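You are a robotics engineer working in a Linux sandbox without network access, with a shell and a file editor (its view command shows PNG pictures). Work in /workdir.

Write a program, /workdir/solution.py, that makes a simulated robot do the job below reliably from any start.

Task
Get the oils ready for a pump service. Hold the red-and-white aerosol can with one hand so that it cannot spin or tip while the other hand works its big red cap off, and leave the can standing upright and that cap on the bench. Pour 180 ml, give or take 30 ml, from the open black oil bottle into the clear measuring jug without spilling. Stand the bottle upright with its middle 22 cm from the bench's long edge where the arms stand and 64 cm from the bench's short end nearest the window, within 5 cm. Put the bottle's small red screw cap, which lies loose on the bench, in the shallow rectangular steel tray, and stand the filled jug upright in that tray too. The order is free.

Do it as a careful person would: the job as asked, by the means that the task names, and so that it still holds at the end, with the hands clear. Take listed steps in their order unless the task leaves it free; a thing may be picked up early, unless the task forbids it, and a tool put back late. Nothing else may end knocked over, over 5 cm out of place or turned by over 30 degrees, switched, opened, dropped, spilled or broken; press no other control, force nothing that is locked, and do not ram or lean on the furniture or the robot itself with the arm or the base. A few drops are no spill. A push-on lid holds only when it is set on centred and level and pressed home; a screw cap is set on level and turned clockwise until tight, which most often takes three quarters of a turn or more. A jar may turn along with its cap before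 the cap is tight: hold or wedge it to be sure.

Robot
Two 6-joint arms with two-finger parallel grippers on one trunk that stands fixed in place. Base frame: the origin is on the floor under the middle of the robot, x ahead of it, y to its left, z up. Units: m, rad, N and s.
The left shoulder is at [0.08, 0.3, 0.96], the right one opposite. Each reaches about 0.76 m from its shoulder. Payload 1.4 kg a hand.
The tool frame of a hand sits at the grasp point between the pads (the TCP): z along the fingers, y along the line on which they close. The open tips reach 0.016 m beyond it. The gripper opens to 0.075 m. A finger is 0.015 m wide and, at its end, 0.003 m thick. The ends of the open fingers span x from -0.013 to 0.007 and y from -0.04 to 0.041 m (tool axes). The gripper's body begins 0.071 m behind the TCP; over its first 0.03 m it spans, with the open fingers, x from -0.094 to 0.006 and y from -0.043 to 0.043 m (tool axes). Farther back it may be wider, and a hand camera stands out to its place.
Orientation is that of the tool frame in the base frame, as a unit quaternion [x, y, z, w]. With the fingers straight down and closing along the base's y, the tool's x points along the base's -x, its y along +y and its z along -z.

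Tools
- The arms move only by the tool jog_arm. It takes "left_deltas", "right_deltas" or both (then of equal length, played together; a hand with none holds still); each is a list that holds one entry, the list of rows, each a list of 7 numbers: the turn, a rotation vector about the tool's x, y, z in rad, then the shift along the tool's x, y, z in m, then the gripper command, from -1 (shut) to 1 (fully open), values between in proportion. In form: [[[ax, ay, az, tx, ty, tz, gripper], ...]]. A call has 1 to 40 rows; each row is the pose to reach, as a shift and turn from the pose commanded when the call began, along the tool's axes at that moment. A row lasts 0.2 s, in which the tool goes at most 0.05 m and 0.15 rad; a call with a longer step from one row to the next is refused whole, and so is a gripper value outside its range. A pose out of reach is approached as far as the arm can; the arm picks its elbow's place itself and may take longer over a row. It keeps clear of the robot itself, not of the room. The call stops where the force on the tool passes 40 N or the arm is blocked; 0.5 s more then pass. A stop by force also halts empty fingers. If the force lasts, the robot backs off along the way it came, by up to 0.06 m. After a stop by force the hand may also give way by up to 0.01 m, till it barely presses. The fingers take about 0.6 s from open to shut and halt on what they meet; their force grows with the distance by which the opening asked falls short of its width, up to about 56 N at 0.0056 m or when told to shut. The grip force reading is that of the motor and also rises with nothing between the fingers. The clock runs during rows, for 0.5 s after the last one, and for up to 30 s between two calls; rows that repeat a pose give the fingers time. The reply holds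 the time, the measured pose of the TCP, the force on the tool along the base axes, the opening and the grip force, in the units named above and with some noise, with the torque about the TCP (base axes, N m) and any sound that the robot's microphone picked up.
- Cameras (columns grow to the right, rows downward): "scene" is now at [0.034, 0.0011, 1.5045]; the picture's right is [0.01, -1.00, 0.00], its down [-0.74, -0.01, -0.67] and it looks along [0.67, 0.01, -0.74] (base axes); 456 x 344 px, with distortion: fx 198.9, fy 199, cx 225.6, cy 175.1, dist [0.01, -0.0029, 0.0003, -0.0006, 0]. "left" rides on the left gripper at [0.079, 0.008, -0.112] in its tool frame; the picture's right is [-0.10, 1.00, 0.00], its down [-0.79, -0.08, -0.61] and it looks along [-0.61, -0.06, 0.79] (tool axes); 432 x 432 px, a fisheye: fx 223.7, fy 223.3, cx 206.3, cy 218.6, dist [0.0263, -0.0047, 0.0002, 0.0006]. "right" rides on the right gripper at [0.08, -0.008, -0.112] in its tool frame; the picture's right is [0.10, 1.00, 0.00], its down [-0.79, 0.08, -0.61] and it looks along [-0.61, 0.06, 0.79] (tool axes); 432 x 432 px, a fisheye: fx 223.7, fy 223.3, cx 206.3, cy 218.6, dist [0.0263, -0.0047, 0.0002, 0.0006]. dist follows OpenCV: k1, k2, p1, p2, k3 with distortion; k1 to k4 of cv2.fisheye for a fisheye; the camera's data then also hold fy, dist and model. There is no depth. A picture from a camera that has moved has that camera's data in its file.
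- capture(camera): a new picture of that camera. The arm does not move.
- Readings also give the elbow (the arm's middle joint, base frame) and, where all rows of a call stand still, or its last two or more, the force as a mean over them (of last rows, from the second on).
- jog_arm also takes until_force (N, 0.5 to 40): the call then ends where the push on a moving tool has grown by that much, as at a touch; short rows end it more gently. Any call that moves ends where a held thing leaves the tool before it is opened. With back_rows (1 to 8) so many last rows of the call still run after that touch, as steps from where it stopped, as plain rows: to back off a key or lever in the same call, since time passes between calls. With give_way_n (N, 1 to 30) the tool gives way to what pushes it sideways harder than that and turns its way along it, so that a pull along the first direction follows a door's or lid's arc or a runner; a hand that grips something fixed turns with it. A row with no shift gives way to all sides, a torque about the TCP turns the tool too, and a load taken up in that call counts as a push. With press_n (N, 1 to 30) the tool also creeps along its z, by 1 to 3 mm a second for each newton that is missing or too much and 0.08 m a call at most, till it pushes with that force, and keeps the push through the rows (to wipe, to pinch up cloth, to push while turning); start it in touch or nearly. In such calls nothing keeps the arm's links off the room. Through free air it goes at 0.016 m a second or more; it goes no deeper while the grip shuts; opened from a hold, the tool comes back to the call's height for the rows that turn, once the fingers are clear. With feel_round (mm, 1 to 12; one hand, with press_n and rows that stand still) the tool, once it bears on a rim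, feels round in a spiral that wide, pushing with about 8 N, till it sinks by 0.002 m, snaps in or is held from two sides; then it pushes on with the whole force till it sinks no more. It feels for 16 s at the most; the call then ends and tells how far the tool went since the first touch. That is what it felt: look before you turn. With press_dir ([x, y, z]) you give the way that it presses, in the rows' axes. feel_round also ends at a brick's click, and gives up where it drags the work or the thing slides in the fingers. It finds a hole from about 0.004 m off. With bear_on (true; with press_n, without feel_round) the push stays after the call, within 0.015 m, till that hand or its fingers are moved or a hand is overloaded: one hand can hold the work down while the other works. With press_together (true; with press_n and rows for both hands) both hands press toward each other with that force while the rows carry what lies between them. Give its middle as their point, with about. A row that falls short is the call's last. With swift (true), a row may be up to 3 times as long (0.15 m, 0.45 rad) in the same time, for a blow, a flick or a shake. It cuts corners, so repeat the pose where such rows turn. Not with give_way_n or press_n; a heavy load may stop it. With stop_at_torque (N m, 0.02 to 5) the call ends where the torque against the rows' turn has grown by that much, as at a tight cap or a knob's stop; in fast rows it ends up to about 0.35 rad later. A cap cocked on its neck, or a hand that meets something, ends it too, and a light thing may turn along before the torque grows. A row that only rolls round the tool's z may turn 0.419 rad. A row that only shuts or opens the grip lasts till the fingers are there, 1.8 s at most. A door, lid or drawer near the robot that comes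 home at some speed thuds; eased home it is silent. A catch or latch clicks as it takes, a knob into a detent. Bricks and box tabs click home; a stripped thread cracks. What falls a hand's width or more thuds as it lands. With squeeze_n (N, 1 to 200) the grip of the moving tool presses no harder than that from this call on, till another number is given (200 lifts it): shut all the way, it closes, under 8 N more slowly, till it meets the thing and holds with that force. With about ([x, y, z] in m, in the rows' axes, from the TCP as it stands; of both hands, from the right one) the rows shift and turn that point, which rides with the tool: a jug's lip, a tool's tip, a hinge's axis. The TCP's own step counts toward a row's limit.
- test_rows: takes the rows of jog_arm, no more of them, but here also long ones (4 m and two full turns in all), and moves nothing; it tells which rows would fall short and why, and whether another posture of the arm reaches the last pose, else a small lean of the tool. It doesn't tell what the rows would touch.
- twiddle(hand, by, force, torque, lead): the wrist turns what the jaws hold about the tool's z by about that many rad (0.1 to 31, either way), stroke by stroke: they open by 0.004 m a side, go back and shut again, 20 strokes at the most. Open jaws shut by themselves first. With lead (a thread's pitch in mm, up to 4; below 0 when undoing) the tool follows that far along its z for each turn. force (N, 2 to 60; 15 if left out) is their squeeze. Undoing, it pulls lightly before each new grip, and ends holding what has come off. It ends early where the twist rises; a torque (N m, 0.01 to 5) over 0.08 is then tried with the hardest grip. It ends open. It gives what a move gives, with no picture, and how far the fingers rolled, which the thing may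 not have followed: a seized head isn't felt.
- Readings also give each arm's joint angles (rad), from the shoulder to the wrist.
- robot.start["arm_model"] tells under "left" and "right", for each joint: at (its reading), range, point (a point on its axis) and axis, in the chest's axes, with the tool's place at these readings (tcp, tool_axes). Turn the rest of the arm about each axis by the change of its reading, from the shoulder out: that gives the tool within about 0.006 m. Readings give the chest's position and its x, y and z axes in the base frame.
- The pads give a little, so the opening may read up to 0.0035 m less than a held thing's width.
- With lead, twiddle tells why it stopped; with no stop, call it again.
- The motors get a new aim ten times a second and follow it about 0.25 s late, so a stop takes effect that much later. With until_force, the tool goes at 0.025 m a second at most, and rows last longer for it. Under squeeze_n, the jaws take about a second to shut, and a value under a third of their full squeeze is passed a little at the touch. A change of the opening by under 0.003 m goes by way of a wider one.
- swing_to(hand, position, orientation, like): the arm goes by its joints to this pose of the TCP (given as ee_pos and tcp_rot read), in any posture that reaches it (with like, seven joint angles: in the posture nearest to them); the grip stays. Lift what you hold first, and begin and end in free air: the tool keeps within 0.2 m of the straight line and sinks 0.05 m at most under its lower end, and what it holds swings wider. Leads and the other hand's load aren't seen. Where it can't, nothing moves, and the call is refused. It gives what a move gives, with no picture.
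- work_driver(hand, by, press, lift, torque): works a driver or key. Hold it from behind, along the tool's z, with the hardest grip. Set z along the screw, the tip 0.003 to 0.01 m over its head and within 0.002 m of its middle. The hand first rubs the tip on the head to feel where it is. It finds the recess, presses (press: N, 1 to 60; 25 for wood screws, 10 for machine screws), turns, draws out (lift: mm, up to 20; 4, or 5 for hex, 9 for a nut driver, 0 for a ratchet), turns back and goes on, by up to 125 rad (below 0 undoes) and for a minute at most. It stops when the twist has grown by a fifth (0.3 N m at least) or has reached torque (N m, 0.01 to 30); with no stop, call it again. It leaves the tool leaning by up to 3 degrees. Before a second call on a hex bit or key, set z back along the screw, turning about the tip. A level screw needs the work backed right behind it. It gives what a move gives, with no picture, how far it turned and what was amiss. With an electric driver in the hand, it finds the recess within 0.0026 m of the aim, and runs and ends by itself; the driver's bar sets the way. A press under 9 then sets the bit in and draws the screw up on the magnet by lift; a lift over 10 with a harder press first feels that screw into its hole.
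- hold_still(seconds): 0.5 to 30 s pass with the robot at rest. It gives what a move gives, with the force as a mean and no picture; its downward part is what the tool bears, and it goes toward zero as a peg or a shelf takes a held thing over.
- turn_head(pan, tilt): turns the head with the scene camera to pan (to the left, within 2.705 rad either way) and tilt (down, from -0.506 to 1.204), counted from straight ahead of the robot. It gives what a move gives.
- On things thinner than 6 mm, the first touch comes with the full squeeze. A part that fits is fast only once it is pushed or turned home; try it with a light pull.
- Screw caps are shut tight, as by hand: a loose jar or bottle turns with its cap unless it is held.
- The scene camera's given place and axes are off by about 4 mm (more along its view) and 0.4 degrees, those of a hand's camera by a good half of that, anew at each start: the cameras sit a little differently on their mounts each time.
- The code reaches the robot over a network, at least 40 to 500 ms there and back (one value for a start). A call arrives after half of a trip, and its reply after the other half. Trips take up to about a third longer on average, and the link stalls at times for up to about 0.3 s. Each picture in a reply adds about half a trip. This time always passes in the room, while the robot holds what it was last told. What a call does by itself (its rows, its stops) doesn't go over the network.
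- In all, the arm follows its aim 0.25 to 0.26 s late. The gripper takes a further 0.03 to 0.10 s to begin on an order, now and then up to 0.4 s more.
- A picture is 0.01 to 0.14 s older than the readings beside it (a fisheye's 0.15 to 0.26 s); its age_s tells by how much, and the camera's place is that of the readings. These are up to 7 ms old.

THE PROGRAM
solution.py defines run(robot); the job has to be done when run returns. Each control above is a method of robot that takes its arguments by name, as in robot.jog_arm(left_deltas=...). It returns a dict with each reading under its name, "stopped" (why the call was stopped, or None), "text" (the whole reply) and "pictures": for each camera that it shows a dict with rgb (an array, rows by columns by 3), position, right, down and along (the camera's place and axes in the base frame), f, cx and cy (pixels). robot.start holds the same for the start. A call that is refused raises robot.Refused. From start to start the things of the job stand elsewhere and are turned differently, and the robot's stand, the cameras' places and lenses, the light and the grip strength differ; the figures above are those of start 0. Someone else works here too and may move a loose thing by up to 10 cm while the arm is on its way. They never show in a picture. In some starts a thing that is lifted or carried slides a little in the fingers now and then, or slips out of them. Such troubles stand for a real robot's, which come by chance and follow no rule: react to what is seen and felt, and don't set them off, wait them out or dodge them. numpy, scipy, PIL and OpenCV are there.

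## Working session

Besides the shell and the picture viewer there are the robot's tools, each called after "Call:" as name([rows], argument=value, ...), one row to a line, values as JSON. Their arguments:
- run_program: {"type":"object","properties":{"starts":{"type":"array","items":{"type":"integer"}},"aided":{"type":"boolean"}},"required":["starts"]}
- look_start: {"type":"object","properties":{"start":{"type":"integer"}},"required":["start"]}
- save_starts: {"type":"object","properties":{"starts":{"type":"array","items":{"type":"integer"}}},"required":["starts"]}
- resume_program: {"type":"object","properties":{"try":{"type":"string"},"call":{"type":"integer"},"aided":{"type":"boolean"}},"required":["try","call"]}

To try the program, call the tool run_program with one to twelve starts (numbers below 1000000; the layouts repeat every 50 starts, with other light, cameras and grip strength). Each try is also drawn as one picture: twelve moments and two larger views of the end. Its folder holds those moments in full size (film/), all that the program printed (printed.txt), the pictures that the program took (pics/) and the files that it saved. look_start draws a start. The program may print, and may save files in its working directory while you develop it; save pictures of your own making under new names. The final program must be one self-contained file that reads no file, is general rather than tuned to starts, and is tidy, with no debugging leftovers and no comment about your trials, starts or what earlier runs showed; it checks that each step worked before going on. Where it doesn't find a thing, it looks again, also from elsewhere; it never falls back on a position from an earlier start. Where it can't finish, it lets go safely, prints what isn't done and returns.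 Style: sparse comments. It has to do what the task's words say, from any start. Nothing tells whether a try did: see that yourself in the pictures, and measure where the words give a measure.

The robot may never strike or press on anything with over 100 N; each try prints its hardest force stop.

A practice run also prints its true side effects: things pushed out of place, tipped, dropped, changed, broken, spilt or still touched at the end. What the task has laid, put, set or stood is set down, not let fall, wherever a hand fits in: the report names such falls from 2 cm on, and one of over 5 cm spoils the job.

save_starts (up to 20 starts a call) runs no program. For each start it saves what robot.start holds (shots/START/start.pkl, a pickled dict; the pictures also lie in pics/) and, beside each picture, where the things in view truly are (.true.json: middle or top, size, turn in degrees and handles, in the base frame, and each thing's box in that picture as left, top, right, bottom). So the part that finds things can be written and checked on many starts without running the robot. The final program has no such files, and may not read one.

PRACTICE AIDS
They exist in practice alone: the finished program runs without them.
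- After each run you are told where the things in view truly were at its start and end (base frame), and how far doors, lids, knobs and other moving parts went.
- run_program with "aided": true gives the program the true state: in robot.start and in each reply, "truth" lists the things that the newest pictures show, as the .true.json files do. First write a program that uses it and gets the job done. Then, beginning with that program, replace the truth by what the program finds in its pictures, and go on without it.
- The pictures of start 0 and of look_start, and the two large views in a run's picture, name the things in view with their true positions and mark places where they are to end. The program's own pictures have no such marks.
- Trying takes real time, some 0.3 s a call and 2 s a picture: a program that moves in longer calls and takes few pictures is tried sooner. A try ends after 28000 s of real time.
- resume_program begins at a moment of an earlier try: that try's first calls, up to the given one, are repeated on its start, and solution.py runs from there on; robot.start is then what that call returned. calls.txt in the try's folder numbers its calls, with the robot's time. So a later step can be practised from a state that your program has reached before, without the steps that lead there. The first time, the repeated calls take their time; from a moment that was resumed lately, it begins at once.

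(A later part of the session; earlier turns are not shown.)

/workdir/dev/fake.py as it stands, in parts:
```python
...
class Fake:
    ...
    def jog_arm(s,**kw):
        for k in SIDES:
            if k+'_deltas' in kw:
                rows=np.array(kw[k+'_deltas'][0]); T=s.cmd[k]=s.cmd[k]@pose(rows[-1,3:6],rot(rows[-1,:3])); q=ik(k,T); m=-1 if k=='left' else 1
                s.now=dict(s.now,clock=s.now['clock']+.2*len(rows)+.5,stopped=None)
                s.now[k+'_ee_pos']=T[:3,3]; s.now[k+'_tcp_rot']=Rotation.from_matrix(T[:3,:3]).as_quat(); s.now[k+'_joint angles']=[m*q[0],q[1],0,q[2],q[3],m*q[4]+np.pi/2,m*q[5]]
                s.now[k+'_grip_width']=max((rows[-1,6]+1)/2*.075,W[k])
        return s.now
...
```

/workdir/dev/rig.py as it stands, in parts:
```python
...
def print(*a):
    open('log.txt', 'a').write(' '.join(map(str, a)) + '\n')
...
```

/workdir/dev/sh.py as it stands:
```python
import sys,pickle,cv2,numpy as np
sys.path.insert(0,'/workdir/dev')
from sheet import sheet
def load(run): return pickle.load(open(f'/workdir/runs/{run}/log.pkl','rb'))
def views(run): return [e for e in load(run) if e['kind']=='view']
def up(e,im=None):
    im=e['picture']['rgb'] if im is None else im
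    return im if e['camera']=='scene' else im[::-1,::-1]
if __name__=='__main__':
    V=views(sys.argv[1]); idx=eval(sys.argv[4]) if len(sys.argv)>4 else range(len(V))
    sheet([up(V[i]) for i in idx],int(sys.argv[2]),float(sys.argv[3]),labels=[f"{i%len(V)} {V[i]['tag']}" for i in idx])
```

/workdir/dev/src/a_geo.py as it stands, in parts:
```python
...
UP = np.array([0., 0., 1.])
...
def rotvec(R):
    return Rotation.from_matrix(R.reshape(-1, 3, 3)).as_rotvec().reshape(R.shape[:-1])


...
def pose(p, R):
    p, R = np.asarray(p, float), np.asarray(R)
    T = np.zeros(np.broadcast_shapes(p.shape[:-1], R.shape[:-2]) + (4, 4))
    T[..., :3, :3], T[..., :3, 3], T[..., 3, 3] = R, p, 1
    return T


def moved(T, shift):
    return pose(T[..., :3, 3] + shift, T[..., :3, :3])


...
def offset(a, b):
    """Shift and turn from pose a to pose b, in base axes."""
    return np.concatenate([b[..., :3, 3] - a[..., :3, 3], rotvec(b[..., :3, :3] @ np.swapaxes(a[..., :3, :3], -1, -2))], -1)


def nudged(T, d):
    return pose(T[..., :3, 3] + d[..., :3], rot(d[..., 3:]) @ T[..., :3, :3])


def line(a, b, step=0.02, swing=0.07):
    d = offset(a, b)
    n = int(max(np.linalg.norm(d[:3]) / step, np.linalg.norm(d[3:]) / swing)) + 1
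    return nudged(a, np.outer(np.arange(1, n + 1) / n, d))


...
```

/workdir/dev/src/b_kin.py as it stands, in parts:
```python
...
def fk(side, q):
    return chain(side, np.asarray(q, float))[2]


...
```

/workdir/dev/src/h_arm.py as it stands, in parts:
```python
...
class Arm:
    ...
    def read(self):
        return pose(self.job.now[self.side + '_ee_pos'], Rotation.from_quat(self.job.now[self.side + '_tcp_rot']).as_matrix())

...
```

```bash
cd /workdir; cat > dev/t55.py <<'E'
exec(open('/workdir/dev/lib.py').read())
import pickle
np.set_printoptions(precision=3,suppress=True,linewidth=200)
for run in ['014_start0','015_start1','015_start52','016_start36','016_start55','017_start36','017_start21']:
    L=pickle.load(open('/workdir/runs/%s/log.pkl'%run,'rb'))
    rows=[]
    for e in L:
        if e['kind']=='move' and e['clock']<(548 if run=='017_start21' else 1e9):
            o=offset(fk(e['side'],e['q']),fk(e['side'],e['commands'][-1]))
            rows.append((round(1e3*np.linalg.norm(o[:3]),1),round(np.linalg.norm(o[3:]),3),len(e['commands']),e['clock'],e['held'],e['who'][-1]))
    print(run); 
    for r in sorted(rows,key=lambda r:-r[0])[:5]: print('   ',r)
    print('   1-row',sorted([r for r in rows if r[2]==1],key=lambda r:-r[0])[:3])
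E
export OMP_NUM_THREADS=1; python dev/t55.py | sed 's/np.float64//g'
```

```text
014_start0
    ((45.1), (0.121), 2, 486.7, 'jug', 'wait')
    ((39.1), (0.122), 6, 284.4, 'bottle', 'slide')
    ((38.6), (0.106), 2, 485.7, 'jug', 'wait')
    ((38.4), (0.121), 3, 285.6, 'bottle', 'slide')
    ((38.0), (0.118), 2, 312.8, 'bottle', 'wait')
   1-row [((30.0), (0.07), 1, 350.1, 'bottle', 'tip'), ((22.3), (0.084), 1, 333.5, 'bottle', 'tip'), ((21.8), (0.079), 1, 328.9, 'bottle', 'tip')]
015_start1
    ((52.5), (0.129), 3, 352.7, 'bottle', 'slide')
    ((50.3), (0.139), 13, 426.4, 'bottle', 'follow')
    ((47.2), (0.123), 5, 351.4, 'bottle', 'slide')
    ((46.3), (0.137), 1, 458.0, 'bottle', 'tip')
    ((46.2), (0.121), 6, 403.7, 'bottle', 'slide')
   1-row [((46.3), (0.137), 1, 458.0, 'bottle', 'tip'), ((45.2), (0.138), 1, 456.5, 'bottle', 'tip'), ((43.8), (0.133), 1, 455.0, 'bottle', 'tip')]
015_start52
    ((46.7), (0.128), 10, 377.8, 'bottle', 'follow')
    ((45.9), (0.12), 6, 356.9, 'bottle', 'slide')
    ((45.4), (0.12), 3, 358.1, 'bottle', 'slide')
    ((39.1), (0.118), 3, 453.2, 'bottle', 'wait')
    ((35.2), (0.103), 3, 512.8, 'jug', 'slide')
   1-row [((31.3), (0.1), 1, 406.7, 'bottle', 'tip'), ((30.8), (0.069), 1, 421.2, 'bottle', 'tip'), ((30.5), (0.098), 1, 404.2, 'bottle', 'tip')]
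016_start36
    ((47.3), (0.13), 11, 536.8, 'bottle', 'follow')
    ((44.1), (0.123), 3, 533.6, 'bottle', 'slide')
    ((43.2), (0.122), 6, 532.4, 'bottle', 'slide')
    ((41.6), (0.122), 2, 554.1, 'bottle', 'wait')
    ((39.0), (0.109), 10, 539.5, 'bottle', 'follow')
   1-row [((38.5), (0.104), 1, 577.8, 'bottle', 'tip'), ((37.0), (0.101), 1, 576.8, 'bottle', 'tip'), ((35.7), (0.075), 1, 594.8, 'bottle', 'tip')]
016_start55
    ((50.5), (0.152), 2, 528.5, 'bottle', 'wait')
    ((47.1), (0.134), 10, 494.6, 'bottle', 'follow')
    ((46.1), (0.133), 6, 490.6, 'bottle', 'slide')
    ((46.1), (0.132), 3, 491.8, 'bottle', 'slide')
    ((45.5), (0.144), 2, 527.5, 'bottle', 'wait')
   1-row [((44.3), (0.142), 1, 541.3, 'bottle', 'tip'), ((43.6), (0.141), 1, 540.4, 'bottle', 'tip'), ((43.6), (0.134), 1, 542.2, 'bottle', 'tip')]
017_start36
    ((48.3), (0.137), 2, 410.4, 'bottle', 'wait')
    ((47.0), (0.129), 11, 390.7, 'bottle', 'follow')
    ((46.3), (0.14), 2, 409.3, 'bottle', 'wait')
    ((44.7), (0.128), 3, 387.5, 'bottle', 'slide')
    ((43.2), (0.127), 6, 386.2, 'bottle', 'slide')
   1-row [((37.0), (0.103), 1, 435.3, 'bottle', 'tip'), ((36.2), (0.104), 1, 434.1, 'bottle', 'tip'), ((34.8), (0.127), 1, 581.1, None, 'wait')]
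017_start21
    ((71.3), (0.254), 1, 547.8, 'bottle', 'tip')
    ((48.1), (0.126), 2, 440.8, 'bottle', 'wait')
    ((45.0), (0.119), 2, 441.9, 'bottle', 'wait')
    ((43.3), (0.114), 17, 500.0, 'bottle', 'follow')
    ((42.5), (0.164), 3, 531.4, 'bottle', 'tip')
   1-row [((71.3), (0.254), 1, 547.8, 'bottle', 'tip'), ((41.4), (0.143), 1, 545.9, 'bottle', 'tip'), ((40.5), (0.143), 1, 544.2, 'bottle', 'tip')]
```

```bash
cd /workdir; cp solution.py dev/solution_017.py; cat > dev/e20.py <<'E'
def run(robot):
    now=robot.start
    def read(): return pose(now['right_ee_pos'],Rotation.from_quat(now['right_tcp_rot']).as_matrix())
    C0=fk('right',[0.427,0.757,1.613,-0.995,-0.723,-1.607]); C=C0
    out=open('log.txt','w')
    def go(targets,tag):
        nonlocal now,C
        before=read(); t0=now['clock']
        local=np.linalg.inv(C)@np.array(targets)
        rows=np.c_[rotvec(local[:,:3,:3]),local[:,:3,3],np.full(len(local),-1)]
        step=offset(C,targets[-1])
        now=robot.jog_arm(right_deltas=[rows.tolist()])
        C=targets[-1]
        m=offset(before,read()); lag=offset(read(),C)
        n=lambda d:'%.1fmm %.3f'%(1e3*np.linalg.norm(d[:3]),np.linalg.norm(d[3:]))
        print(tag,len(rows),'dt %.1f'%(now['clock']-t0),'step',n(step),'moved',n(m),'lag',n(lag),now['stopped'] or '',file=out,flush=True)
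        if now['stopped']:
            C=before
            go(list(line(C,targets[-1],0.01,0.04)),'   restore')
            return True
    def at(d): return fk('right',np.array([0.427,0.757,1.613,-0.995,-0.723,-1.607])+d*np.array([0,-.002,0,-.003,0,-.015]))
    go([at(1)],'same')
    for k in range(2): go([C],'still')
    go([C]*3,'still3')
    for amp in (0.3,0.6,1,2):
        for k in range(4): go([at(-2+amp*(k%2))],'alt%g'%amp)
    for amp in (0.3,0.6,1,2):
        for k in range(4): go([at(-2+amp*(k%2))]*2,'alt%g+still'%amp)
    for amp in (0.6,1,2):
        for k in range(4): go(list(line(C,at(-2+amp*(k%2)),1,0.0051)),'alt%g slow'%amp)
    go([at(-8)],'back')
    for k in range(-7,3): go([at(k)],'ramp%d'%k)
E
cat dev/src/a_geo.py dev/src/b_kin.py dev/e20.py > solution.py
```

```text
(no output)
```

Call:
resume_program(try="017_start21", call=274)

```text
start 21: the program ran to its end; ended at 618 s after 59 calls; force stops 0; side effects: oil bottle tipped; oil bottle is still touched; picture: runs/018_start21/film.png
truly, at the start (base frame, m): penetrating oil can middle [0.413, -0.131, 0.861], turned -147.0 degrees; motor oil bottle middle [0.588, -0.103, 0.891], turned 94.0 degrees; measuring jug middle [0.488, 0.075, 0.852], turned -175.0 degrees; front strip of the bench top [0.415, -0.09, 0.78], turned -90.0 degrees; lid middle [0.4, -0.03, 0.791], turned -90.0 degrees; steel parts tray middle [0.405, 0.269, 0.791], turned -31.0 degrees; steel parts tray top [0.405, 0.269, 0.782], turned -31.0 degrees; lid middle [0.413, -0.131, 0.933], turned -147.0 degrees; 24 mm spanner middle [0.58, -0.422, 0.787], turned -88.0 degrees; short T-spanner middle [0.644, 0.46, 0.786], turned 18.0 degrees; clutch rotor middle [0.525, 0.625, 0.84], turned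 to -0.0 degrees (shut 0.0, open 360.0); loose clutch middle [0.746, 0.271, 0.785], turned -90.0 degrees; stripped engine middle [0.551, 0.647, 0.844], turned -90.0 degrees; clutch drum middle [0.793, 0.414, 0.825], turned to 0.0 degrees (shut 0.0, open 360.0); long T-spanner middle [0.802, -0.064, 0.796], turned 16.0 degrees; 10 mm spanner middle [0.829, 0.283, 0.783], turned -92.0 degrees
truly, at the end (base frame, m): penetrating oil can middle [0.398, -0.129, 0.861], turned -147.0 degrees; motor oil bottle middle [0.627, 0.04, 0.998], turned 75.0 degrees; measuring jug middle [0.488, 0.075, 0.852], turned -175.0 degrees; front strip of the bench top [0.415, -0.09, 0.78], turned -90.0 degrees; lid middle [0.351, 0.303, 0.792], turned -97.0 degrees; steel parts tray middle [0.405, 0.269, 0.791], turned -31.0 degrees; steel parts tray top [0.405, 0.269, 0.782], turned -31.0 degrees; lid middle [0.347, 0.02, 0.803], turned -32.0 degrees; small screwdriver middle [0.695, -0.001, 0.786], turned 162.0 degrees; 4.5 mm T-handle hex key middle [0.766, -0.082, 0.785], turned -80.0 degrees; long T-spanner middle [0.802, -0.064, 0.796], turned 16.0 degrees; blue rag middle [0.82, 0.017, 0.793]; 3 mm T-handle hex key middle [0.814, -0.098, 0.787], turned -117.0 degrees; loose clutch middle [0.746, 0.271, 0.785], turned -90.0 degrees; 3 mm T-handle hex key middle [0.922, -0.08, 0.787], turned -98.0 degrees; 10 mm spanner middle [0.829, 0.283, 0.783], turned -92.0 degrees
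truly, parts that move: clutch rotor turns from 0 (shut) to 360 (open) degrees: -0 at the start, -0 to -0 on the way, -0 at the end; clutch drum turns from 0 (shut) to 360 (open) degrees: 0 at the start, 0 to 0 on the way, 0 at the end
```

```bash
cd /workdir; cat runs/018_start21/log.txt | cut -c1-130
```

```text
same 1 dt 0.9 step 2.6mm 0.019 moved 1.7mm 0.017 lag 42.6mm 0.146 
still 1 dt 1.0 step 0.0mm 0.000 moved 0.2mm 0.000 lag 42.7mm 0.146 
still 1 dt 1.0 step 0.0mm 0.000 moved 0.0mm 0.000 lag 42.7mm 0.146 
still3 3 dt 1.3 step 0.0mm 0.000 moved 0.1mm 0.000 lag 42.7mm 0.146 
alt0.3 1 dt 1.0 step 7.8mm 0.056 moved 2.0mm 0.032 lag 36.6mm 0.121 
alt0.3 1 dt 1.0 step 0.8mm 0.006 moved 0.4mm 0.003 lag 37.3mm 0.126 
alt0.3 1 dt 1.0 step 0.8mm 0.006 moved 0.1mm 0.000 lag 36.6mm 0.121 
alt0.3 1 dt 1.0 step 0.8mm 0.006 moved 0.0mm 0.000 lag 37.3mm 0.126 
alt0.6 1 dt 1.0 step 0.8mm 0.006 moved 0.1mm 0.000 lag 36.7mm 0.121 
alt0.6 1 dt 1.0 step 1.6mm 0.011 moved 0.5mm 0.000 lag 38.4mm 0.130 
alt0.6 1 dt 1.0 step 1.6mm 0.011 moved 0.3mm 0.006 lag 37.1mm 0.125 
alt0.6 1 dt 1.0 step 1.6mm 0.011 moved 0.4mm 0.006 lag 38.2mm 0.130 
alt1 1 dt 1.0 step 1.6mm 0.011 moved 1.4mm 0.009 lag 37.2mm 0.127 
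alt1 1 dt 1.0 step 2.6mm 0.019 moved 1.5mm 0.009 lag 39.0mm 0.137 
alt1 1 dt 0.9 step 2.6mm 0.019 moved 0.7mm 0.009 lag 37.0mm 0.127 
alt1 1 dt 1.0 step 2.6mm 0.019 moved 0.2mm 0.009 lag 39.6mm 0.138 
alt2 1 dt 1.0 step 2.6mm 0.019 moved 0.5mm 0.007 lag 37.5mm 0.128 
alt2 1 dt 1.0 step 5.2mm 0.037 moved 1.2mm 0.020 lag 41.5mm 0.143 
alt2 1 dt 1.0 step 5.2mm 0.037 moved 1.1mm 0.014 lag 37.4mm 0.123 
alt2 1 dt 1.0 step 5.2mm 0.037 moved 1.7mm 0.018 lag 40.9mm 0.139 
alt0.3+still 2 dt 1.2 step 5.2mm 0.037 moved 1.3mm 0.019 lag 36.9mm 0.121 
alt0.3+still 2 dt 1.2 step 0.8mm 0.006 moved 0.3mm 0.000 lag 37.8mm 0.126 
alt0.3+still 2 dt 1.2 step 0.8mm 0.006 moved 0.3mm 0.000 lag 37.3mm 0.121 
alt0.3+still 2 dt 1.2 step 0.8mm 0.006 moved 0.4mm 0.000 lag 37.9mm 0.126 
alt0.6+still 2 dt 1.2 step 0.8mm 0.006 moved 0.2mm 0.000 lag 37.3mm 0.121 
alt0.6+still 2 dt 1.2 step 1.6mm 0.011 moved 0.4mm 0.006 lag 38.7mm 0.127 
alt0.6+still 2 dt 1.1 step 1.6mm 0.011 moved 0.9mm 0.010 lag 37.6mm 0.125 
alt0.6+still 2 dt 1.2 step 1.6mm 0.011 moved 0.5mm 0.006 lag 38.9mm 0.130 
alt1+still 2 dt 1.2 step 1.6mm 0.011 moved 0.9mm 0.006 lag 37.7mm 0.125 
alt1+still 2 dt 1.2 step 2.6mm 0.019 moved 0.9mm 0.009 lag 39.8mm 0.136 
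alt1+still 2 dt 1.1 step 2.6mm 0.019 moved 0.6mm 0.008 lag 37.8mm 0.125 
alt1+still 2 dt 1.2 step 2.6mm 0.019 moved 0.8mm 0.008 lag 39.7mm 0.136 
alt2+still 2 dt 1.2 step 2.6mm 0.019 moved 1.2mm 0.008 lag 37.9mm 0.125 
alt2+still 2 dt 1.2 step 5.2mm 0.037 moved 1.7mm 0.019 lag 41.9mm 0.143 
alt2+still 2 dt 1.2 step 5.2mm 0.037 moved 0.9mm 0.013 lag 37.5mm 0.122 
alt2+still 2 dt 1.2 step 5.2mm 0.037 moved 0.9mm 0.013 lag 41.9mm 0.143 
alt0.6 slow 8 dt 2.4 step 5.2mm 0.037 moved 1.0mm 0.013 lag 37.5mm 0.121 
alt0.6 slow 3 dt 1.4 step 1.6mm 0.011 moved 0.0mm 0.000 lag 39.1mm 0.130 
alt0.6 slow 3 dt 1.4 step 1.6mm 0.011 moved 0.5mm 0.000 lag 37.6mm 0.121 
alt0.6 slow 3 dt 1.3 step 1.6mm 0.011 moved 0.6mm 0.000 lag 39.2mm 0.130 
alt1 slow 3 dt 1.4 step 1.6mm 0.011 moved 0.5mm 0.000 lag 37.9mm 0.121 
alt1 slow 4 dt 1.6 step 2.6mm 0.019 moved 0.5mm 0.005 lag 40.0mm 0.134 
alt1 slow 4 dt 1.6 step 2.6mm 0.019 moved 0.5mm 0.009 lag 37.9mm 0.125 
alt1 slow 4 dt 1.6 step 2.6mm 0.019 moved 0.8mm 0.004 lag 40.4mm 0.137 
alt2 slow 4 dt 1.6 step 2.6mm 0.019 moved 0.8mm 0.007 lag 38.2mm 0.125 
alt2 slow 8 dt 2.4 step 5.2mm 0.037 moved 2.6mm 0.025 lag 42.2mm 0.139 
alt2 slow 8 dt 2.4 step 5.2mm 0.037 moved 2.2mm 0.021 lag 38.5mm 0.124 
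alt2 slow 8 dt 2.4 step 5.2mm 0.037 moved 2.5mm 0.018 lag 41.6mm 0.140 
back 1 dt 0.9 step 20.8mm 0.150 moved 8.1mm 0.119 lag 28.8mm 0.105 
ramp-7 1 dt 1.0 step 2.6mm 0.019 moved 2.9mm 0.008 lag 33.8mm 0.127 
ramp-6 1 dt 1.0 step 2.6mm 0.019 moved 1.1mm 0.015 lag 35.4mm 0.131 
ramp-5 1 dt 1.0 step 2.6mm 0.019 moved 0.5mm 0.018 lag 37.6mm 0.135 
ramp-4 1 dt 1.0 step 2.6mm 0.019 moved 1.2mm 0.011 lag 39.0mm 0.141 
ramp-3 1 dt 1.0 step 2.6mm 0.019 moved 0.8mm 0.016 lag 41.0mm 0.145 
ramp-2 1 dt 1.0 step 2.6mm 0.019 moved 1.0mm 0.015 lag 42.6mm 0.151 
ramp-1 1 dt 1.0 step 2.6mm 0.019 moved 1.1mm 0.022 lag 44.1mm 0.151 
ramp0 1 dt 1.0 step 2.6mm 0.019 moved 2.1mm 0.023 lag 44.7mm 0.148 
ramp1 1 dt 1.0 step 2.6mm 0.019 moved 1.9mm 0.015 lag 45.8mm 0.151 
ramp2 1 dt 1.0 step 2.6mm 0.019 moved 1.4mm 0.025 lag 46.9mm 0.149 
```

```bash
cd /workdir; python - <<'E'
s=open('dev/e20.py').read()
s=s[:s.index("    go([at(1)],'same')")]+'''
    for k in np.arange(0.25,4,0.25): go([at(k)],'ramp%g'%k)
    for k in range(2): go([C],'still')
    go([C]*3,'still3')
    for k in range(8): go([moved(C,0.001*UP)],'up')
    for k in range(6): go([nudged(C,np.r_[0,0,0,0.004*np.array([.3,-1,0])])],'pitch')
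    for k in range(4): go([moved(C,0.0005*UP),moved(C,0.001*UP)],'up2')
    for k in range(3): go(list(line(C,moved(C,0.001*UP),0.0002)),'up6')
'''
open('dev/e21.py','w').write(s)
E
cat dev/src/a_geo.py dev/src/b_kin.py dev/e21.py > solution.py
```

```text
(no output)
```

Call:
resume_program(try="017_start21", call=274)

```text
start 21: the program ran to its end; ended at 588 s after 39 calls; force stops 0; side effects: oil bottle tipped; oil bottle is still touched; picture: runs/019_start21/film.png
truly, at the start (base frame, m): penetrating oil can middle [0.413, -0.131, 0.861], turned -147.0 degrees; motor oil bottle middle [0.588, -0.103, 0.891], turned 94.0 degrees; measuring jug middle [0.488, 0.075, 0.852], turned -175.0 degrees; front strip of the bench top [0.415, -0.09, 0.78], turned -90.0 degrees; lid middle [0.4, -0.03, 0.791], turned -90.0 degrees; steel parts tray middle [0.405, 0.269, 0.791], turned -31.0 degrees; steel parts tray top [0.405, 0.269, 0.782], turned -31.0 degrees; lid middle [0.413, -0.131, 0.933], turned -147.0 degrees; 24 mm spanner middle [0.58, -0.422, 0.787], turned -88.0 degrees; short T-spanner middle [0.644, 0.46, 0.786], turned 18.0 degrees; clutch rotor middle [0.525, 0.625, 0.84], turned to -0.0 degrees (shut 0.0, open 360.0); loose clutch middle [0.746, 0.271, 0.785], turned -90.0 degrees; stripped engine middle [0.551, 0.647, 0.844], turned -90.0 degrees; clutch drum middle [0.793, 0.414, 0.825], turned to 0.0 degrees (shut 0.0, open 360.0); long T-spanner middle [0.802, -0.064, 0.796], turned 16.0 degrees; 10 mm spanner middle [0.829, 0.283, 0.783], turned -92.0 degrees
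truly, at the end (base frame, m): penetrating oil can middle [0.398, -0.129, 0.861], turned -147.0 degrees; motor oil bottle middle [0.627, 0.042, 1.036], turned 76.0 degrees; measuring jug middle [0.488, 0.075, 0.852], turned -175.0 degrees; front strip of the bench top [0.415, -0.09, 0.78], turned -90.0 degrees; lid middle [0.351, 0.303, 0.792], turned -97.0 degrees; steel parts tray middle [0.405, 0.269, 0.791], turned -31.0 degrees; steel parts tray top [0.405, 0.269, 0.782], turned -31.0 degrees; lid middle [0.347, 0.02, 0.803], turned -32.0 degrees; small screwdriver middle [0.695, -0.001, 0.786], turned 162.0 degrees; 4.5 mm T-handle hex key middle [0.766, -0.082, 0.785], turned -80.0 degrees; long T-spanner middle [0.802, -0.064, 0.796], turned 16.0 degrees; blue rag middle [0.82, 0.017, 0.793]; loose clutch middle [0.746, 0.271, 0.785], turned -90.0 degrees; 10 mm spanner middle [0.829, 0.283, 0.783], turned -92.0 degrees; M6 nut middle [0.941, 0.098, 0.787], turned -80.0 degrees; head bolt middle [0.946, 0.117, 0.789], turned -48.0 degrees
truly, parts that move: clutch rotor turns from 0 (shut) to 360 (open) degrees: -0 at the start, -0 to -0 on the way, -0 at the end; clutch drum turns from 0 (shut) to 360 (open) degrees: 0 at the start, 0 to 0 on the way, 0 at the end
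```

```bash
cd /workdir; cat runs/019_start21/log.txt | cut -c1-110
```

```text
ramp0.25 1 dt 0.9 step 0.6mm 0.005 moved 1.2mm 0.002 lag 41.4mm 0.146 
ramp0.5 1 dt 1.0 step 0.6mm 0.005 moved 1.4mm 0.013 lag 41.1mm 0.139 
ramp0.75 1 dt 1.0 step 0.6mm 0.005 moved 0.5mm 0.000 lag 42.1mm 0.143 
ramp1 1 dt 1.0 step 0.6mm 0.005 moved 0.8mm 0.000 lag 42.1mm 0.147 
ramp1.25 1 dt 1.1 step 0.6mm 0.005 moved 1.7mm 0.013 lag 42.0mm 0.141 
ramp1.5 1 dt 1.0 step 0.6mm 0.005 moved 1.7mm 0.005 lag 41.9mm 0.141 
ramp1.75 1 dt 1.0 step 0.6mm 0.005 moved 0.3mm 0.000 lag 42.5mm 0.145 
ramp2 1 dt 1.0 step 0.6mm 0.005 moved 0.6mm 0.004 lag 42.5mm 0.145 
ramp2.25 1 dt 1.0 step 0.6mm 0.005 moved 0.8mm 0.016 lag 42.5mm 0.137 
ramp2.5 1 dt 1.0 step 0.6mm 0.005 moved 0.4mm 0.003 lag 42.8mm 0.140 
ramp2.75 1 dt 1.0 step 0.6mm 0.005 moved 2.4mm 0.012 lag 41.1mm 0.132 
ramp3 1 dt 1.0 step 0.6mm 0.005 moved 0.5mm 0.007 lag 41.3mm 0.132 
ramp3.25 1 dt 0.9 step 0.6mm 0.005 moved 0.2mm 0.003 lag 41.8mm 0.134 
ramp3.5 1 dt 1.0 step 0.6mm 0.005 moved 1.0mm 0.008 lag 41.5mm 0.131 
ramp3.75 1 dt 1.0 step 0.6mm 0.005 moved 4.6mm 0.023 lag 37.6mm 0.112 
still 1 dt 1.0 step 0.0mm 0.000 moved 0.1mm 0.000 lag 37.5mm 0.112 
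still 1 dt 1.1 step 0.0mm 0.000 moved 0.1mm 0.000 lag 37.4mm 0.112 
still3 3 dt 1.4 step 0.0mm 0.000 moved 0.1mm 0.000 lag 37.3mm 0.112 
up 1 dt 0.9 step 1.0mm 0.000 moved 0.2mm 0.000 lag 38.1mm 0.112 
up 1 dt 1.0 step 1.0mm 0.000 moved 0.2mm 0.003 lag 38.9mm 0.111 
up 1 dt 1.0 step 1.0mm 0.000 moved 0.3mm 0.000 lag 39.6mm 0.111 
up 1 dt 1.0 step 1.0mm 0.000 moved 0.6mm 0.003 lag 40.2mm 0.108 
up 1 dt 1.0 step 1.0mm 0.000 moved 0.9mm 0.000 lag 40.2mm 0.108 
up 1 dt 1.0 step 1.0mm 0.000 moved 1.2mm 0.003 lag 40.0mm 0.106 
up 1 dt 1.0 step 1.0mm 0.000 moved 2.1mm 0.004 lag 39.0mm 0.102 
up 1 dt 1.0 step 1.0mm 0.000 moved 2.3mm 0.005 lag 37.8mm 0.097 
pitch 1 dt 1.0 step 0.0mm 0.004 moved 0.5mm 0.002 lag 37.5mm 0.100 
pitch 1 dt 0.9 step 0.0mm 0.004 moved 0.1mm 0.000 lag 37.4mm 0.104 
pitch 1 dt 1.0 step 0.0mm 0.004 moved 4.8mm 0.017 lag 32.6mm 0.091 
pitch 1 dt 1.0 step 0.0mm 0.004 moved 0.8mm 0.003 lag 32.1mm 0.092 
pitch 1 dt 1.0 step 0.0mm 0.004 moved 1.4mm 0.003 lag 31.6mm 0.094 
pitch 1 dt 1.0 step 0.0mm 0.004 moved 1.8mm 0.010 lag 30.1mm 0.088 
up2 2 dt 1.2 step 1.0mm 0.000 moved 1.2mm 0.000 lag 30.0mm 0.088 
up2 2 dt 1.2 step 1.0mm 0.000 moved 0.9mm 0.002 lag 30.6mm 0.087 
up2 2 dt 1.2 step 1.0mm 0.000 moved 0.7mm 0.004 lag 31.1mm 0.086 
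up2 2 dt 1.2 step 1.0mm 0.000 moved 0.1mm 0.000 lag 32.0mm 0.086 
up6 5 dt 1.8 step 1.0mm 0.000 moved 2.4mm 0.007 lag 30.7mm 0.079 
up6 5 dt 1.8 step 1.0mm 0.000 moved 2.5mm 0.003 lag 29.3mm 0.076 
up6 5 dt 1.8 step 1.0mm 0.000 moved 0.7mm 0.004 lag 29.6mm 0.072 
```

```bash
cd /workdir; python - <<'E'
s=open('dev/e20.py').read()
s=s[:s.index("    go([at(1)],'same')")]+'''
    def ext(d,e): return fk('right',np.array([0.427,0.757,1.613,-0.995,-0.723,-1.607])+d*np.array([0,-.0,0,-.003,0,-.015])+e*np.array([0,.2,-.45,.25,.3,0]))
    for e in (0,1,1.7):
        go(list(line(C,moved(ext(-30,e),-0.02*UP),0.01,0.05)),'back%g'%e)
        go(list(line(C,ext(-14,e),0.01,0.04)),'fwd')
        go([C],'still')
        for k in range(5): go([nudged(C,np.r_[0,0,0.0007,0.004*C[:3,1]*0+0.003*-C[:3,2]])],'tiny')
        for k in range(3): go([nudged(C,np.r_[0,0,0.0007,0.003*-C[:3,2]])]*2,'tiny+still')
        for k in range(3): go(list(line(C,nudged(C,np.r_[0,0,0.0007,0.003*-C[:3,2]]),0.0003)),'tiny3')
'''
open('dev/e21.py','w').write(s)
E
cat dev/src/a_geo.py dev/src/b_kin.py dev/e21.py > solution.py
```

```text
(no output)
```

Call:
resume_program(try="017_start21", call=274)

```text
start 21: the program ran to its end; ended at 670 s after 65 calls; force stops 0; side effects: oil bottle tipped; spilled 23 ml or g; oil bottle is still touched; something was spilt; picture: runs/020_start21/film.png
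truly, at the start (base frame, m): penetrating oil can middle [0.413, -0.131, 0.861], turned -147.0 degrees; motor oil bottle middle [0.588, -0.103, 0.891], turned 94.0 degrees; measuring jug middle [0.488, 0.075, 0.852], turned -175.0 degrees; front strip of the bench top [0.415, -0.09, 0.78], turned -90.0 degrees; lid middle [0.4, -0.03, 0.791], turned -90.0 degrees; steel parts tray middle [0.405, 0.269, 0.791], turned -31.0 degrees; steel parts tray top [0.405, 0.269, 0.782], turned -31.0 degrees; lid middle [0.413, -0.131, 0.933], turned -147.0 degrees; 24 mm spanner middle [0.58, -0.422, 0.787], turned -88.0 degrees; short T-spanner middle [0.644, 0.46, 0.786], turned 18.0 degrees; clutch rotor middle [0.525, 0.625, 0.84], turned to -0.0 degrees (shut 0.0, open 360.0); loose clutch middle [0.746, 0.271, 0.785], turned -90.0 degrees; stripped engine middle [0.551, 0.647, 0.844], turned -90.0 degrees; clutch drum middle [0.793, 0.414, 0.825], turned to 0.0 degrees (shut 0.0, open 360.0); long T-spanner middle [0.802, -0.064, 0.796], turned 16.0 degrees; 10 mm spanner middle [0.829, 0.283, 0.783], turned -92.0 degrees
truly, at the end (base frame, m): penetrating oil can middle [0.398, -0.129, 0.861], turned -147.0 degrees; motor oil bottle middle [0.772, 0.002, 1.01], turned 50.0 degrees; measuring jug middle [0.489, 0.075, 0.852], turned -175.0 degrees; front strip of the bench top [0.415, -0.09, 0.78], turned -90.0 degrees; lid middle [0.351, 0.303, 0.792], turned -97.0 degrees; steel parts tray middle [0.405, 0.269, 0.791], turned -31.0 degrees; steel parts tray top [0.405, 0.269, 0.782], turned -31.0 degrees; lid middle [0.347, 0.02, 0.803], turned -32.0 degrees; blue rag middle [0.82, 0.017, 0.793]; 4.5 mm T-handle hex key middle [0.766, -0.082, 0.785], turned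 -80.0 degrees; long T-spanner middle [0.802, -0.064, 0.796], turned 16.0 degrees; small screwdriver middle [0.695, -0.001, 0.786], turned 162.0 degrees; 3 mm T-handle hex key middle [0.814, -0.098, 0.787], turned -117.0 degrees; 4 mm T-handle hex key middle [0.894, -0.059, 0.785], turned -86.0 degrees; steel pin middle [0.9, -0.016, 0.789], turned -172.0 degrees; 3 mm T-handle hex key middle [0.922, -0.08, 0.787], turned -98.0 degrees
truly, parts that move: clutch rotor turns from 0 (shut) to 360 (open) degrees: -0 at the start, -0 to -0 on the way, -0 at the end; clutch drum turns from 0 (shut) to 360 (open) degrees: 0 at the start, 0 to 0 on the way, 0 at the end
```

```bash
cd /workdir; cat runs/020_start21/log.txt | cut -c1-110
```

```text
back0 11 dt 3.0 step 59.8mm 0.514 moved 52.4mm 0.498 lag 34.0mm 0.124 
fwd 7 dt 2.7 step 41.2mm 0.274 moved 6.9mm 0.155 lag 81.8mm 0.274 stopped in row 7 (right hand): the arm was b
   restore 10 dt 2.8 step 75.1mm 0.383 moved 33.7mm 0.316 lag 50.0mm 0.159 
still 1 dt 1.5 step 0.0mm 0.000 moved 9.0mm 0.057 lag 58.1mm 0.149 stopped in row 1 (right hand): the arm was 
   restore 5 dt 1.8 step 50.0mm 0.159 moved 10.3mm 0.161 lag 49.8mm 0.160 
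tiny 1 dt 1.0 step 0.7mm 0.003 moved 0.0mm 0.000 lag 50.5mm 0.162 
tiny 1 dt 1.0 step 0.7mm 0.003 moved 0.7mm 0.000 lag 50.6mm 0.164 
tiny 1 dt 1.1 step 0.7mm 0.003 moved 0.7mm 0.002 lag 51.0mm 0.166 
tiny 1 dt 1.0 step 0.7mm 0.003 moved 1.9mm 0.005 lag 50.0mm 0.163 
tiny 1 dt 1.0 step 0.7mm 0.003 moved 0.2mm 0.000 lag 50.7mm 0.165 
tiny+still 2 dt 1.2 step 0.7mm 0.003 moved 0.1mm 0.000 lag 51.3mm 0.167 
tiny+still 2 dt 1.1 step 0.7mm 0.003 moved 0.4mm 0.006 lag 51.6mm 0.165 
tiny+still 2 dt 1.2 step 0.7mm 0.003 moved 0.4mm 0.000 lag 52.1mm 0.167 
tiny3 3 dt 1.9 step 0.7mm 0.003 moved 31.4mm 0.124 lag 84.2mm 0.293 stopped in row 3 (right hand): the arm was
   restore 6 dt 2.5 step 52.8mm 0.170 moved 4.2mm 0.011 lag 88.2mm 0.304 stopped in row 6 (right hand): the ar
   restore 9 dt 3.1 step 84.2mm 0.293 moved 9.5mm 0.072 lag 79.0mm 0.234 stopped in row 9 (right hand): the ar
   restore 9 dt 2.6 step 88.2mm 0.304 moved 60.7mm 0.240 lag 21.3mm 0.022 
tiny3 3 dt 1.9 step 0.7mm 0.003 moved 31.1mm 0.119 lag 51.2mm 0.118 stopped in row 3 (right hand): the arm was
   restore 3 dt 1.4 step 21.9mm 0.020 moved 11.0mm 0.028 lag 42.4mm 0.137 
tiny3 3 dt 1.4 step 0.7mm 0.003 moved 0.1mm 0.003 lag 43.0mm 0.139 
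back1 10 dt 2.8 step 95.4mm 0.425 moved 94.1mm 0.429 lag 45.6mm 0.140 
fwd 7 dt 2.7 step 41.9mm 0.263 moved 11.8mm 0.184 lag 98.5mm 0.293 stopped in row 7 (right hand): the arm was 
   restore 10 dt 3.3 step 87.3mm 0.372 moved 14.3mm 0.237 lag 89.1mm 0.256 stopped in row 10 (right hand): the
   restore 10 dt 3.3 step 98.5mm 0.293 moved 29.9mm 0.114 lag 73.4mm 0.227 stopped in row 10 (right hand): the
   restore 9 dt 3.1 step 89.1mm 0.256 moved 18.7mm 0.189 lag 56.5mm 0.111 stopped in row 9 (right hand): the a
   restore 8 dt 2.8 step 73.4mm 0.227 moved 38.6mm 0.259 lag 57.0mm 0.285 stopped in row 8 (right hand): the a
   restore 6 dt 2.0 step 56.5mm 0.111 moved 50.3mm 0.098 lag 51.0mm 0.271 
still 1 dt 1.0 step 0.0mm 0.000 moved 0.3mm 0.000 lag 51.1mm 0.271 
tiny 1 dt 1.0 step 0.7mm 0.003 moved 0.3mm 0.003 lag 51.3mm 0.275 
tiny 1 dt 1.0 step 0.7mm 0.003 moved 1.0mm 0.008 lag 52.4mm 0.275 
tiny 1 dt 0.9 step 0.7mm 0.003 moved 0.0mm 0.000 lag 52.7mm 0.277 
tiny 1 dt 1.0 step 0.7mm 0.003 moved 0.7mm 0.002 lag 53.7mm 0.281 
tiny 1 dt 1.0 step 0.7mm 0.003 moved 0.1mm 0.000 lag 54.0mm 0.284 
tiny+still 2 dt 1.2 step 0.7mm 0.003 moved 0.4mm 0.006 lag 54.3mm 0.281 
tiny+still 2 dt 1.2 step 0.7mm 0.003 moved 0.2mm 0.002 lag 54.8mm 0.285 
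tiny+still 2 dt 1.2 step 0.7mm 0.003 moved 0.3mm 0.005 lag 55.0mm 0.284 
tiny3 3 dt 1.9 step 0.7mm 0.003 moved 33.8mm 0.119 lag 77.2mm 0.373 stopped in row 3 (right hand): the arm was
   restore 8 dt 2.9 step 55.3mm 0.286 moved 52.2mm 0.229 lag 91.6mm 0.284 stopped in row 8 (right hand): the a
   restore 10 dt 2.7 step 77.2mm 0.373 moved 58.6mm 0.340 lag 91.6mm 0.251 
tiny3 3 dt 1.9 step 0.7mm 0.003 moved 33.9mm 0.115 lag 121.4mm 0.303 stopped in row 3 (right hand): the arm wa
   restore 10 dt 3.3 step 92.2mm 0.250 moved 48.1mm 0.263 lag 108.3mm 0.308 stopped in row 10 (right hand): th
   restore 13 dt 3.9 step 121.4mm 0.303 moved 70.4mm 0.245 lag 111.1mm 0.403 stopped in row 13 (right hand): t
   restore 11 dt 3.4 step 108.3mm 0.308 moved 32.8mm 0.108 lag 101.1mm 0.338 stopped in row 11 (right hand): t
   restore 12 dt 3.2 step 111.1mm 0.403 moved 83.3mm 0.366 lag 18.5mm 0.073 
tiny3 3 dt 1.9 step 0.7mm 0.003 moved 35.0mm 0.116 lag 47.8mm 0.099 stopped in row 3 (right hand): the arm was
   restore 2 dt 1.2 step 19.0mm 0.070 moved 12.0mm 0.080 lag 49.6mm 0.146 
back1.7 8 dt 2.4 step 59.9mm 0.359 moved 54.2mm 0.351 lag 46.2mm 0.130 
fwd 7 dt 2.7 step 42.0mm 0.254 moved 4.8mm 0.204 lag 91.3mm 0.264 stopped in row 7 (right hand): the arm was b
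   restore 9 dt 3.1 step 88.1mm 0.346 moved 20.2mm 0.246 lag 76.5mm 0.273 stopped in row 9 (right hand): the a
   restore 10 dt 3.2 step 91.3mm 0.264 moved 19.4mm 0.093 lag 69.8mm 0.256 stopped in row 10 (right hand): the
   restore 8 dt 3.2 step 76.5mm 0.273 moved 7.3mm 0.212 lag 69.7mm 0.124 stopped in row 8 (right hand): the ar
   restore 7 dt 2.3 step 69.8mm 0.256 moved 45.0mm 0.236 lag 49.6mm 0.225 
still 1 dt 1.5 step 0.0mm 0.000 moved 33.4mm 0.107 lag 81.4mm 0.293 stopped in row 1 (right hand): the arm was
   restore 6 dt 2.0 step 49.6mm 0.225 moved 33.2mm 0.207 lag 49.8mm 0.138 
tiny 1 dt 1.0 step 0.7mm 0.003 moved 3.5mm 0.005 lag 47.0mm 0.134 
tiny 1 dt 1.0 step 0.7mm 0.003 moved 0.6mm 0.008 lag 47.1mm 0.132 
tiny 1 dt 1.0 step 0.7mm 0.003 moved 1.8mm 0.003 lag 46.1mm 0.131 
tiny 1 dt 0.9 step 0.7mm 0.003 moved 0.3mm 0.000 lag 46.5mm 0.132 
tiny 1 dt 1.0 step 0.7mm 0.003 moved 1.5mm 0.008 lag 45.7mm 0.129 
tiny+still 2 dt 1.2 step 0.7mm 0.003 moved 0.2mm 0.000 lag 46.2mm 0.131 
tiny+still 2 dt 1.2 step 0.7mm 0.003 moved 0.5mm 0.007 lag 47.4mm 0.136 
tiny+still 2 dt 1.2 step 0.7mm 0.003 moved 1.2mm 0.001 lag 46.9mm 0.137 
tiny3 3 dt 1.4 step 0.7mm 0.003 moved 2.1mm 0.009 lag 45.6mm 0.134 
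tiny3 3 dt 1.4 step 0.7mm 0.003 moved 0.3mm 0.002 lag 46.0mm 0.133 
tiny3 3 dt 1.3 step 0.7mm 0.003 moved 0.6mm 0.008 lag 46.1mm 0.130 
```

```bash
cd /workdir; cat > dev/e22.py <<'E'
import pickle
def run(robot):
    now=robot.start; D=[]
    def read(): return pose(now['right_ee_pos'],Rotation.from_quat(now['right_tcp_rot']).as_matrix())
    C=None
    def base(T):
        nonlocal now,C
        now=robot.swing_to(hand='right',position=T[:3,3].tolist(),orientation=Rotation.from_matrix(T[:3,:3]).as_quat().tolist()); C=T
        D.append(dict(tag='swing',n=0,C0=T,C=T,M0=read(),M=read(),stop=now['stopped'],dt=0))
        return now['stopped']
    def go(targets,tag):
        nonlocal now,C
        before=read(); t0=now['clock']
        local=np.linalg.inv(C)@np.array(targets)
        rows=np.c_[rotvec(local[:,:3,:3]),local[:,:3,3],np.full(len(local),-1)]
        now=robot.jog_arm(right_deltas=[rows.tolist()])
        D.append(dict(tag=tag,n=len(rows),C0=C,C=targets[-1],M0=before,M=read(),stop=now['stopped'],dt=now['clock']-t0))
        C=targets[-1]
        return now['stopped']
    def ext(d,e): return moved(fk('right',np.array([0.427,0.757,1.613,-0.995,-0.723,-1.607])+d*np.array([0,-.0,0,-.003,0,-.015])+e*np.array([0,.2,-.45,.25,.3,0])),0.05*UP)
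    try:
      for e in (-1.2,0,1.2):
        for d in (-20,-70):
          for mode in ('up','roll','pitch'):
            for size,n,still in ((1,1,0),(3,1,0),(3,3,0),(3,1,2)):
                T=ext(d,e)
                if base(moved(T,0.02*UP)) and base(moved(T,0.02*UP)): continue
                if go(list(line(C,T,0.01)),'down'): continue
                for k in range(12 if size==1 else 5):
                    step=size*{'up':np.r_[0,0,.0015,0,0,0],'roll':np.r_[0,0,0,-.005*C[:3,2]],'pitch':np.r_[0,0,0,-.005*np.cross(UP,C[:3,2])]}[mode]
                    rows=[nudged(C,step*(i+1)/n) for i in range(n)]
                    if go(rows+[rows[-1]]*still,'%s %g %d %d'%(mode,size,n,still)): break
    finally:
        pickle.dump(D,open('d.pkl','wb'))
E
cat dev/src/a_geo.py dev/src/b_kin.py dev/e22.py > solution.py
```

```text
(no output)
```

Call:
resume_program(try="017_start21", call=274)

```text
start 21: the program ran to its end; ended at 1127 s after 483 calls; force stops 0; side effects: oil bottle is still touched; picture: runs/021_start21/film.png
truly, at the start (base frame, m): penetrating oil can middle [0.413, -0.131, 0.861], turned -147.0 degrees; motor oil bottle middle [0.588, -0.103, 0.891], turned 94.0 degrees; measuring jug middle [0.488, 0.075, 0.852], turned -175.0 degrees; front strip of the bench top [0.415, -0.09, 0.78], turned -90.0 degrees; lid middle [0.4, -0.03, 0.791], turned -90.0 degrees; steel parts tray middle [0.405, 0.269, 0.791], turned -31.0 degrees; steel parts tray top [0.405, 0.269, 0.782], turned -31.0 degrees; lid middle [0.413, -0.131, 0.933], turned -147.0 degrees; 24 mm spanner middle [0.58, -0.422, 0.787], turned -88.0 degrees; short T-spanner middle [0.644, 0.46, 0.786], turned 18.0 degrees; clutch rotor middle [0.525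, 0.625, 0.84], turned to -0.0 degrees (shut 0.0, open 360.0); loose clutch middle [0.746, 0.271, 0.785], turned -90.0 degrees; stripped engine middle [0.551, 0.647, 0.844], turned -90.0 degrees; clutch drum middle [0.793, 0.414, 0.825], turned to 0.0 degrees (shut 0.0, open 360.0); long T-spanner middle [0.802, -0.064, 0.796], turned 16.0 degrees; 10 mm spanner middle [0.829, 0.283, 0.783], turned -92.0 degrees
truly, at the end (base frame, m): penetrating oil can middle [0.398, -0.129, 0.861], turned -147.0 degrees; motor oil bottle middle [0.719, 0.03, 0.944], turned 50.0 degrees; measuring jug middle [0.489, 0.076, 0.852], turned 178.0 degrees; front strip of the bench top [0.415, -0.09, 0.78], turned -90.0 degrees; lid middle [0.351, 0.303, 0.792], turned -97.0 degrees; steel parts tray middle [0.405, 0.269, 0.791], turned -31.0 degrees; steel parts tray top [0.405, 0.269, 0.782], turned -31.0 degrees; lid middle [0.347, 0.02, 0.803], turned -32.0 degrees; small screwdriver middle [0.695, -0.001, 0.786], turned 162.0 degrees; 4.5 mm T-handle hex key middle [0.766, -0.082, 0.785], turned -80.0 degrees; blue rag middle [0.82, 0.017, 0.793]; long T-spanner middle [0.802, -0.064, 0.796], turned 16.0 degrees; 4 mm T-handle hex key middle [0.894, -0.059, 0.785], turned -86.0 degrees; loose clutch middle [0.746, 0.271, 0.785], turned -90.0 degrees; valve seat middle [0.96, 0.08, 0.789], turned -90.0 degrees; red tank lid middle [0.976, 0.09, 0.794], turned -90.0 degrees
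truly, parts that move: clutch rotor turns from 0 (shut) to 360 (open) degrees: -0 at the start, -0 to -0 on the way, -0 at the end; clutch drum turns from 0 (shut) to 360 (open) degrees: 0 at the start, 0 to 0 on the way, 0 at the end
```

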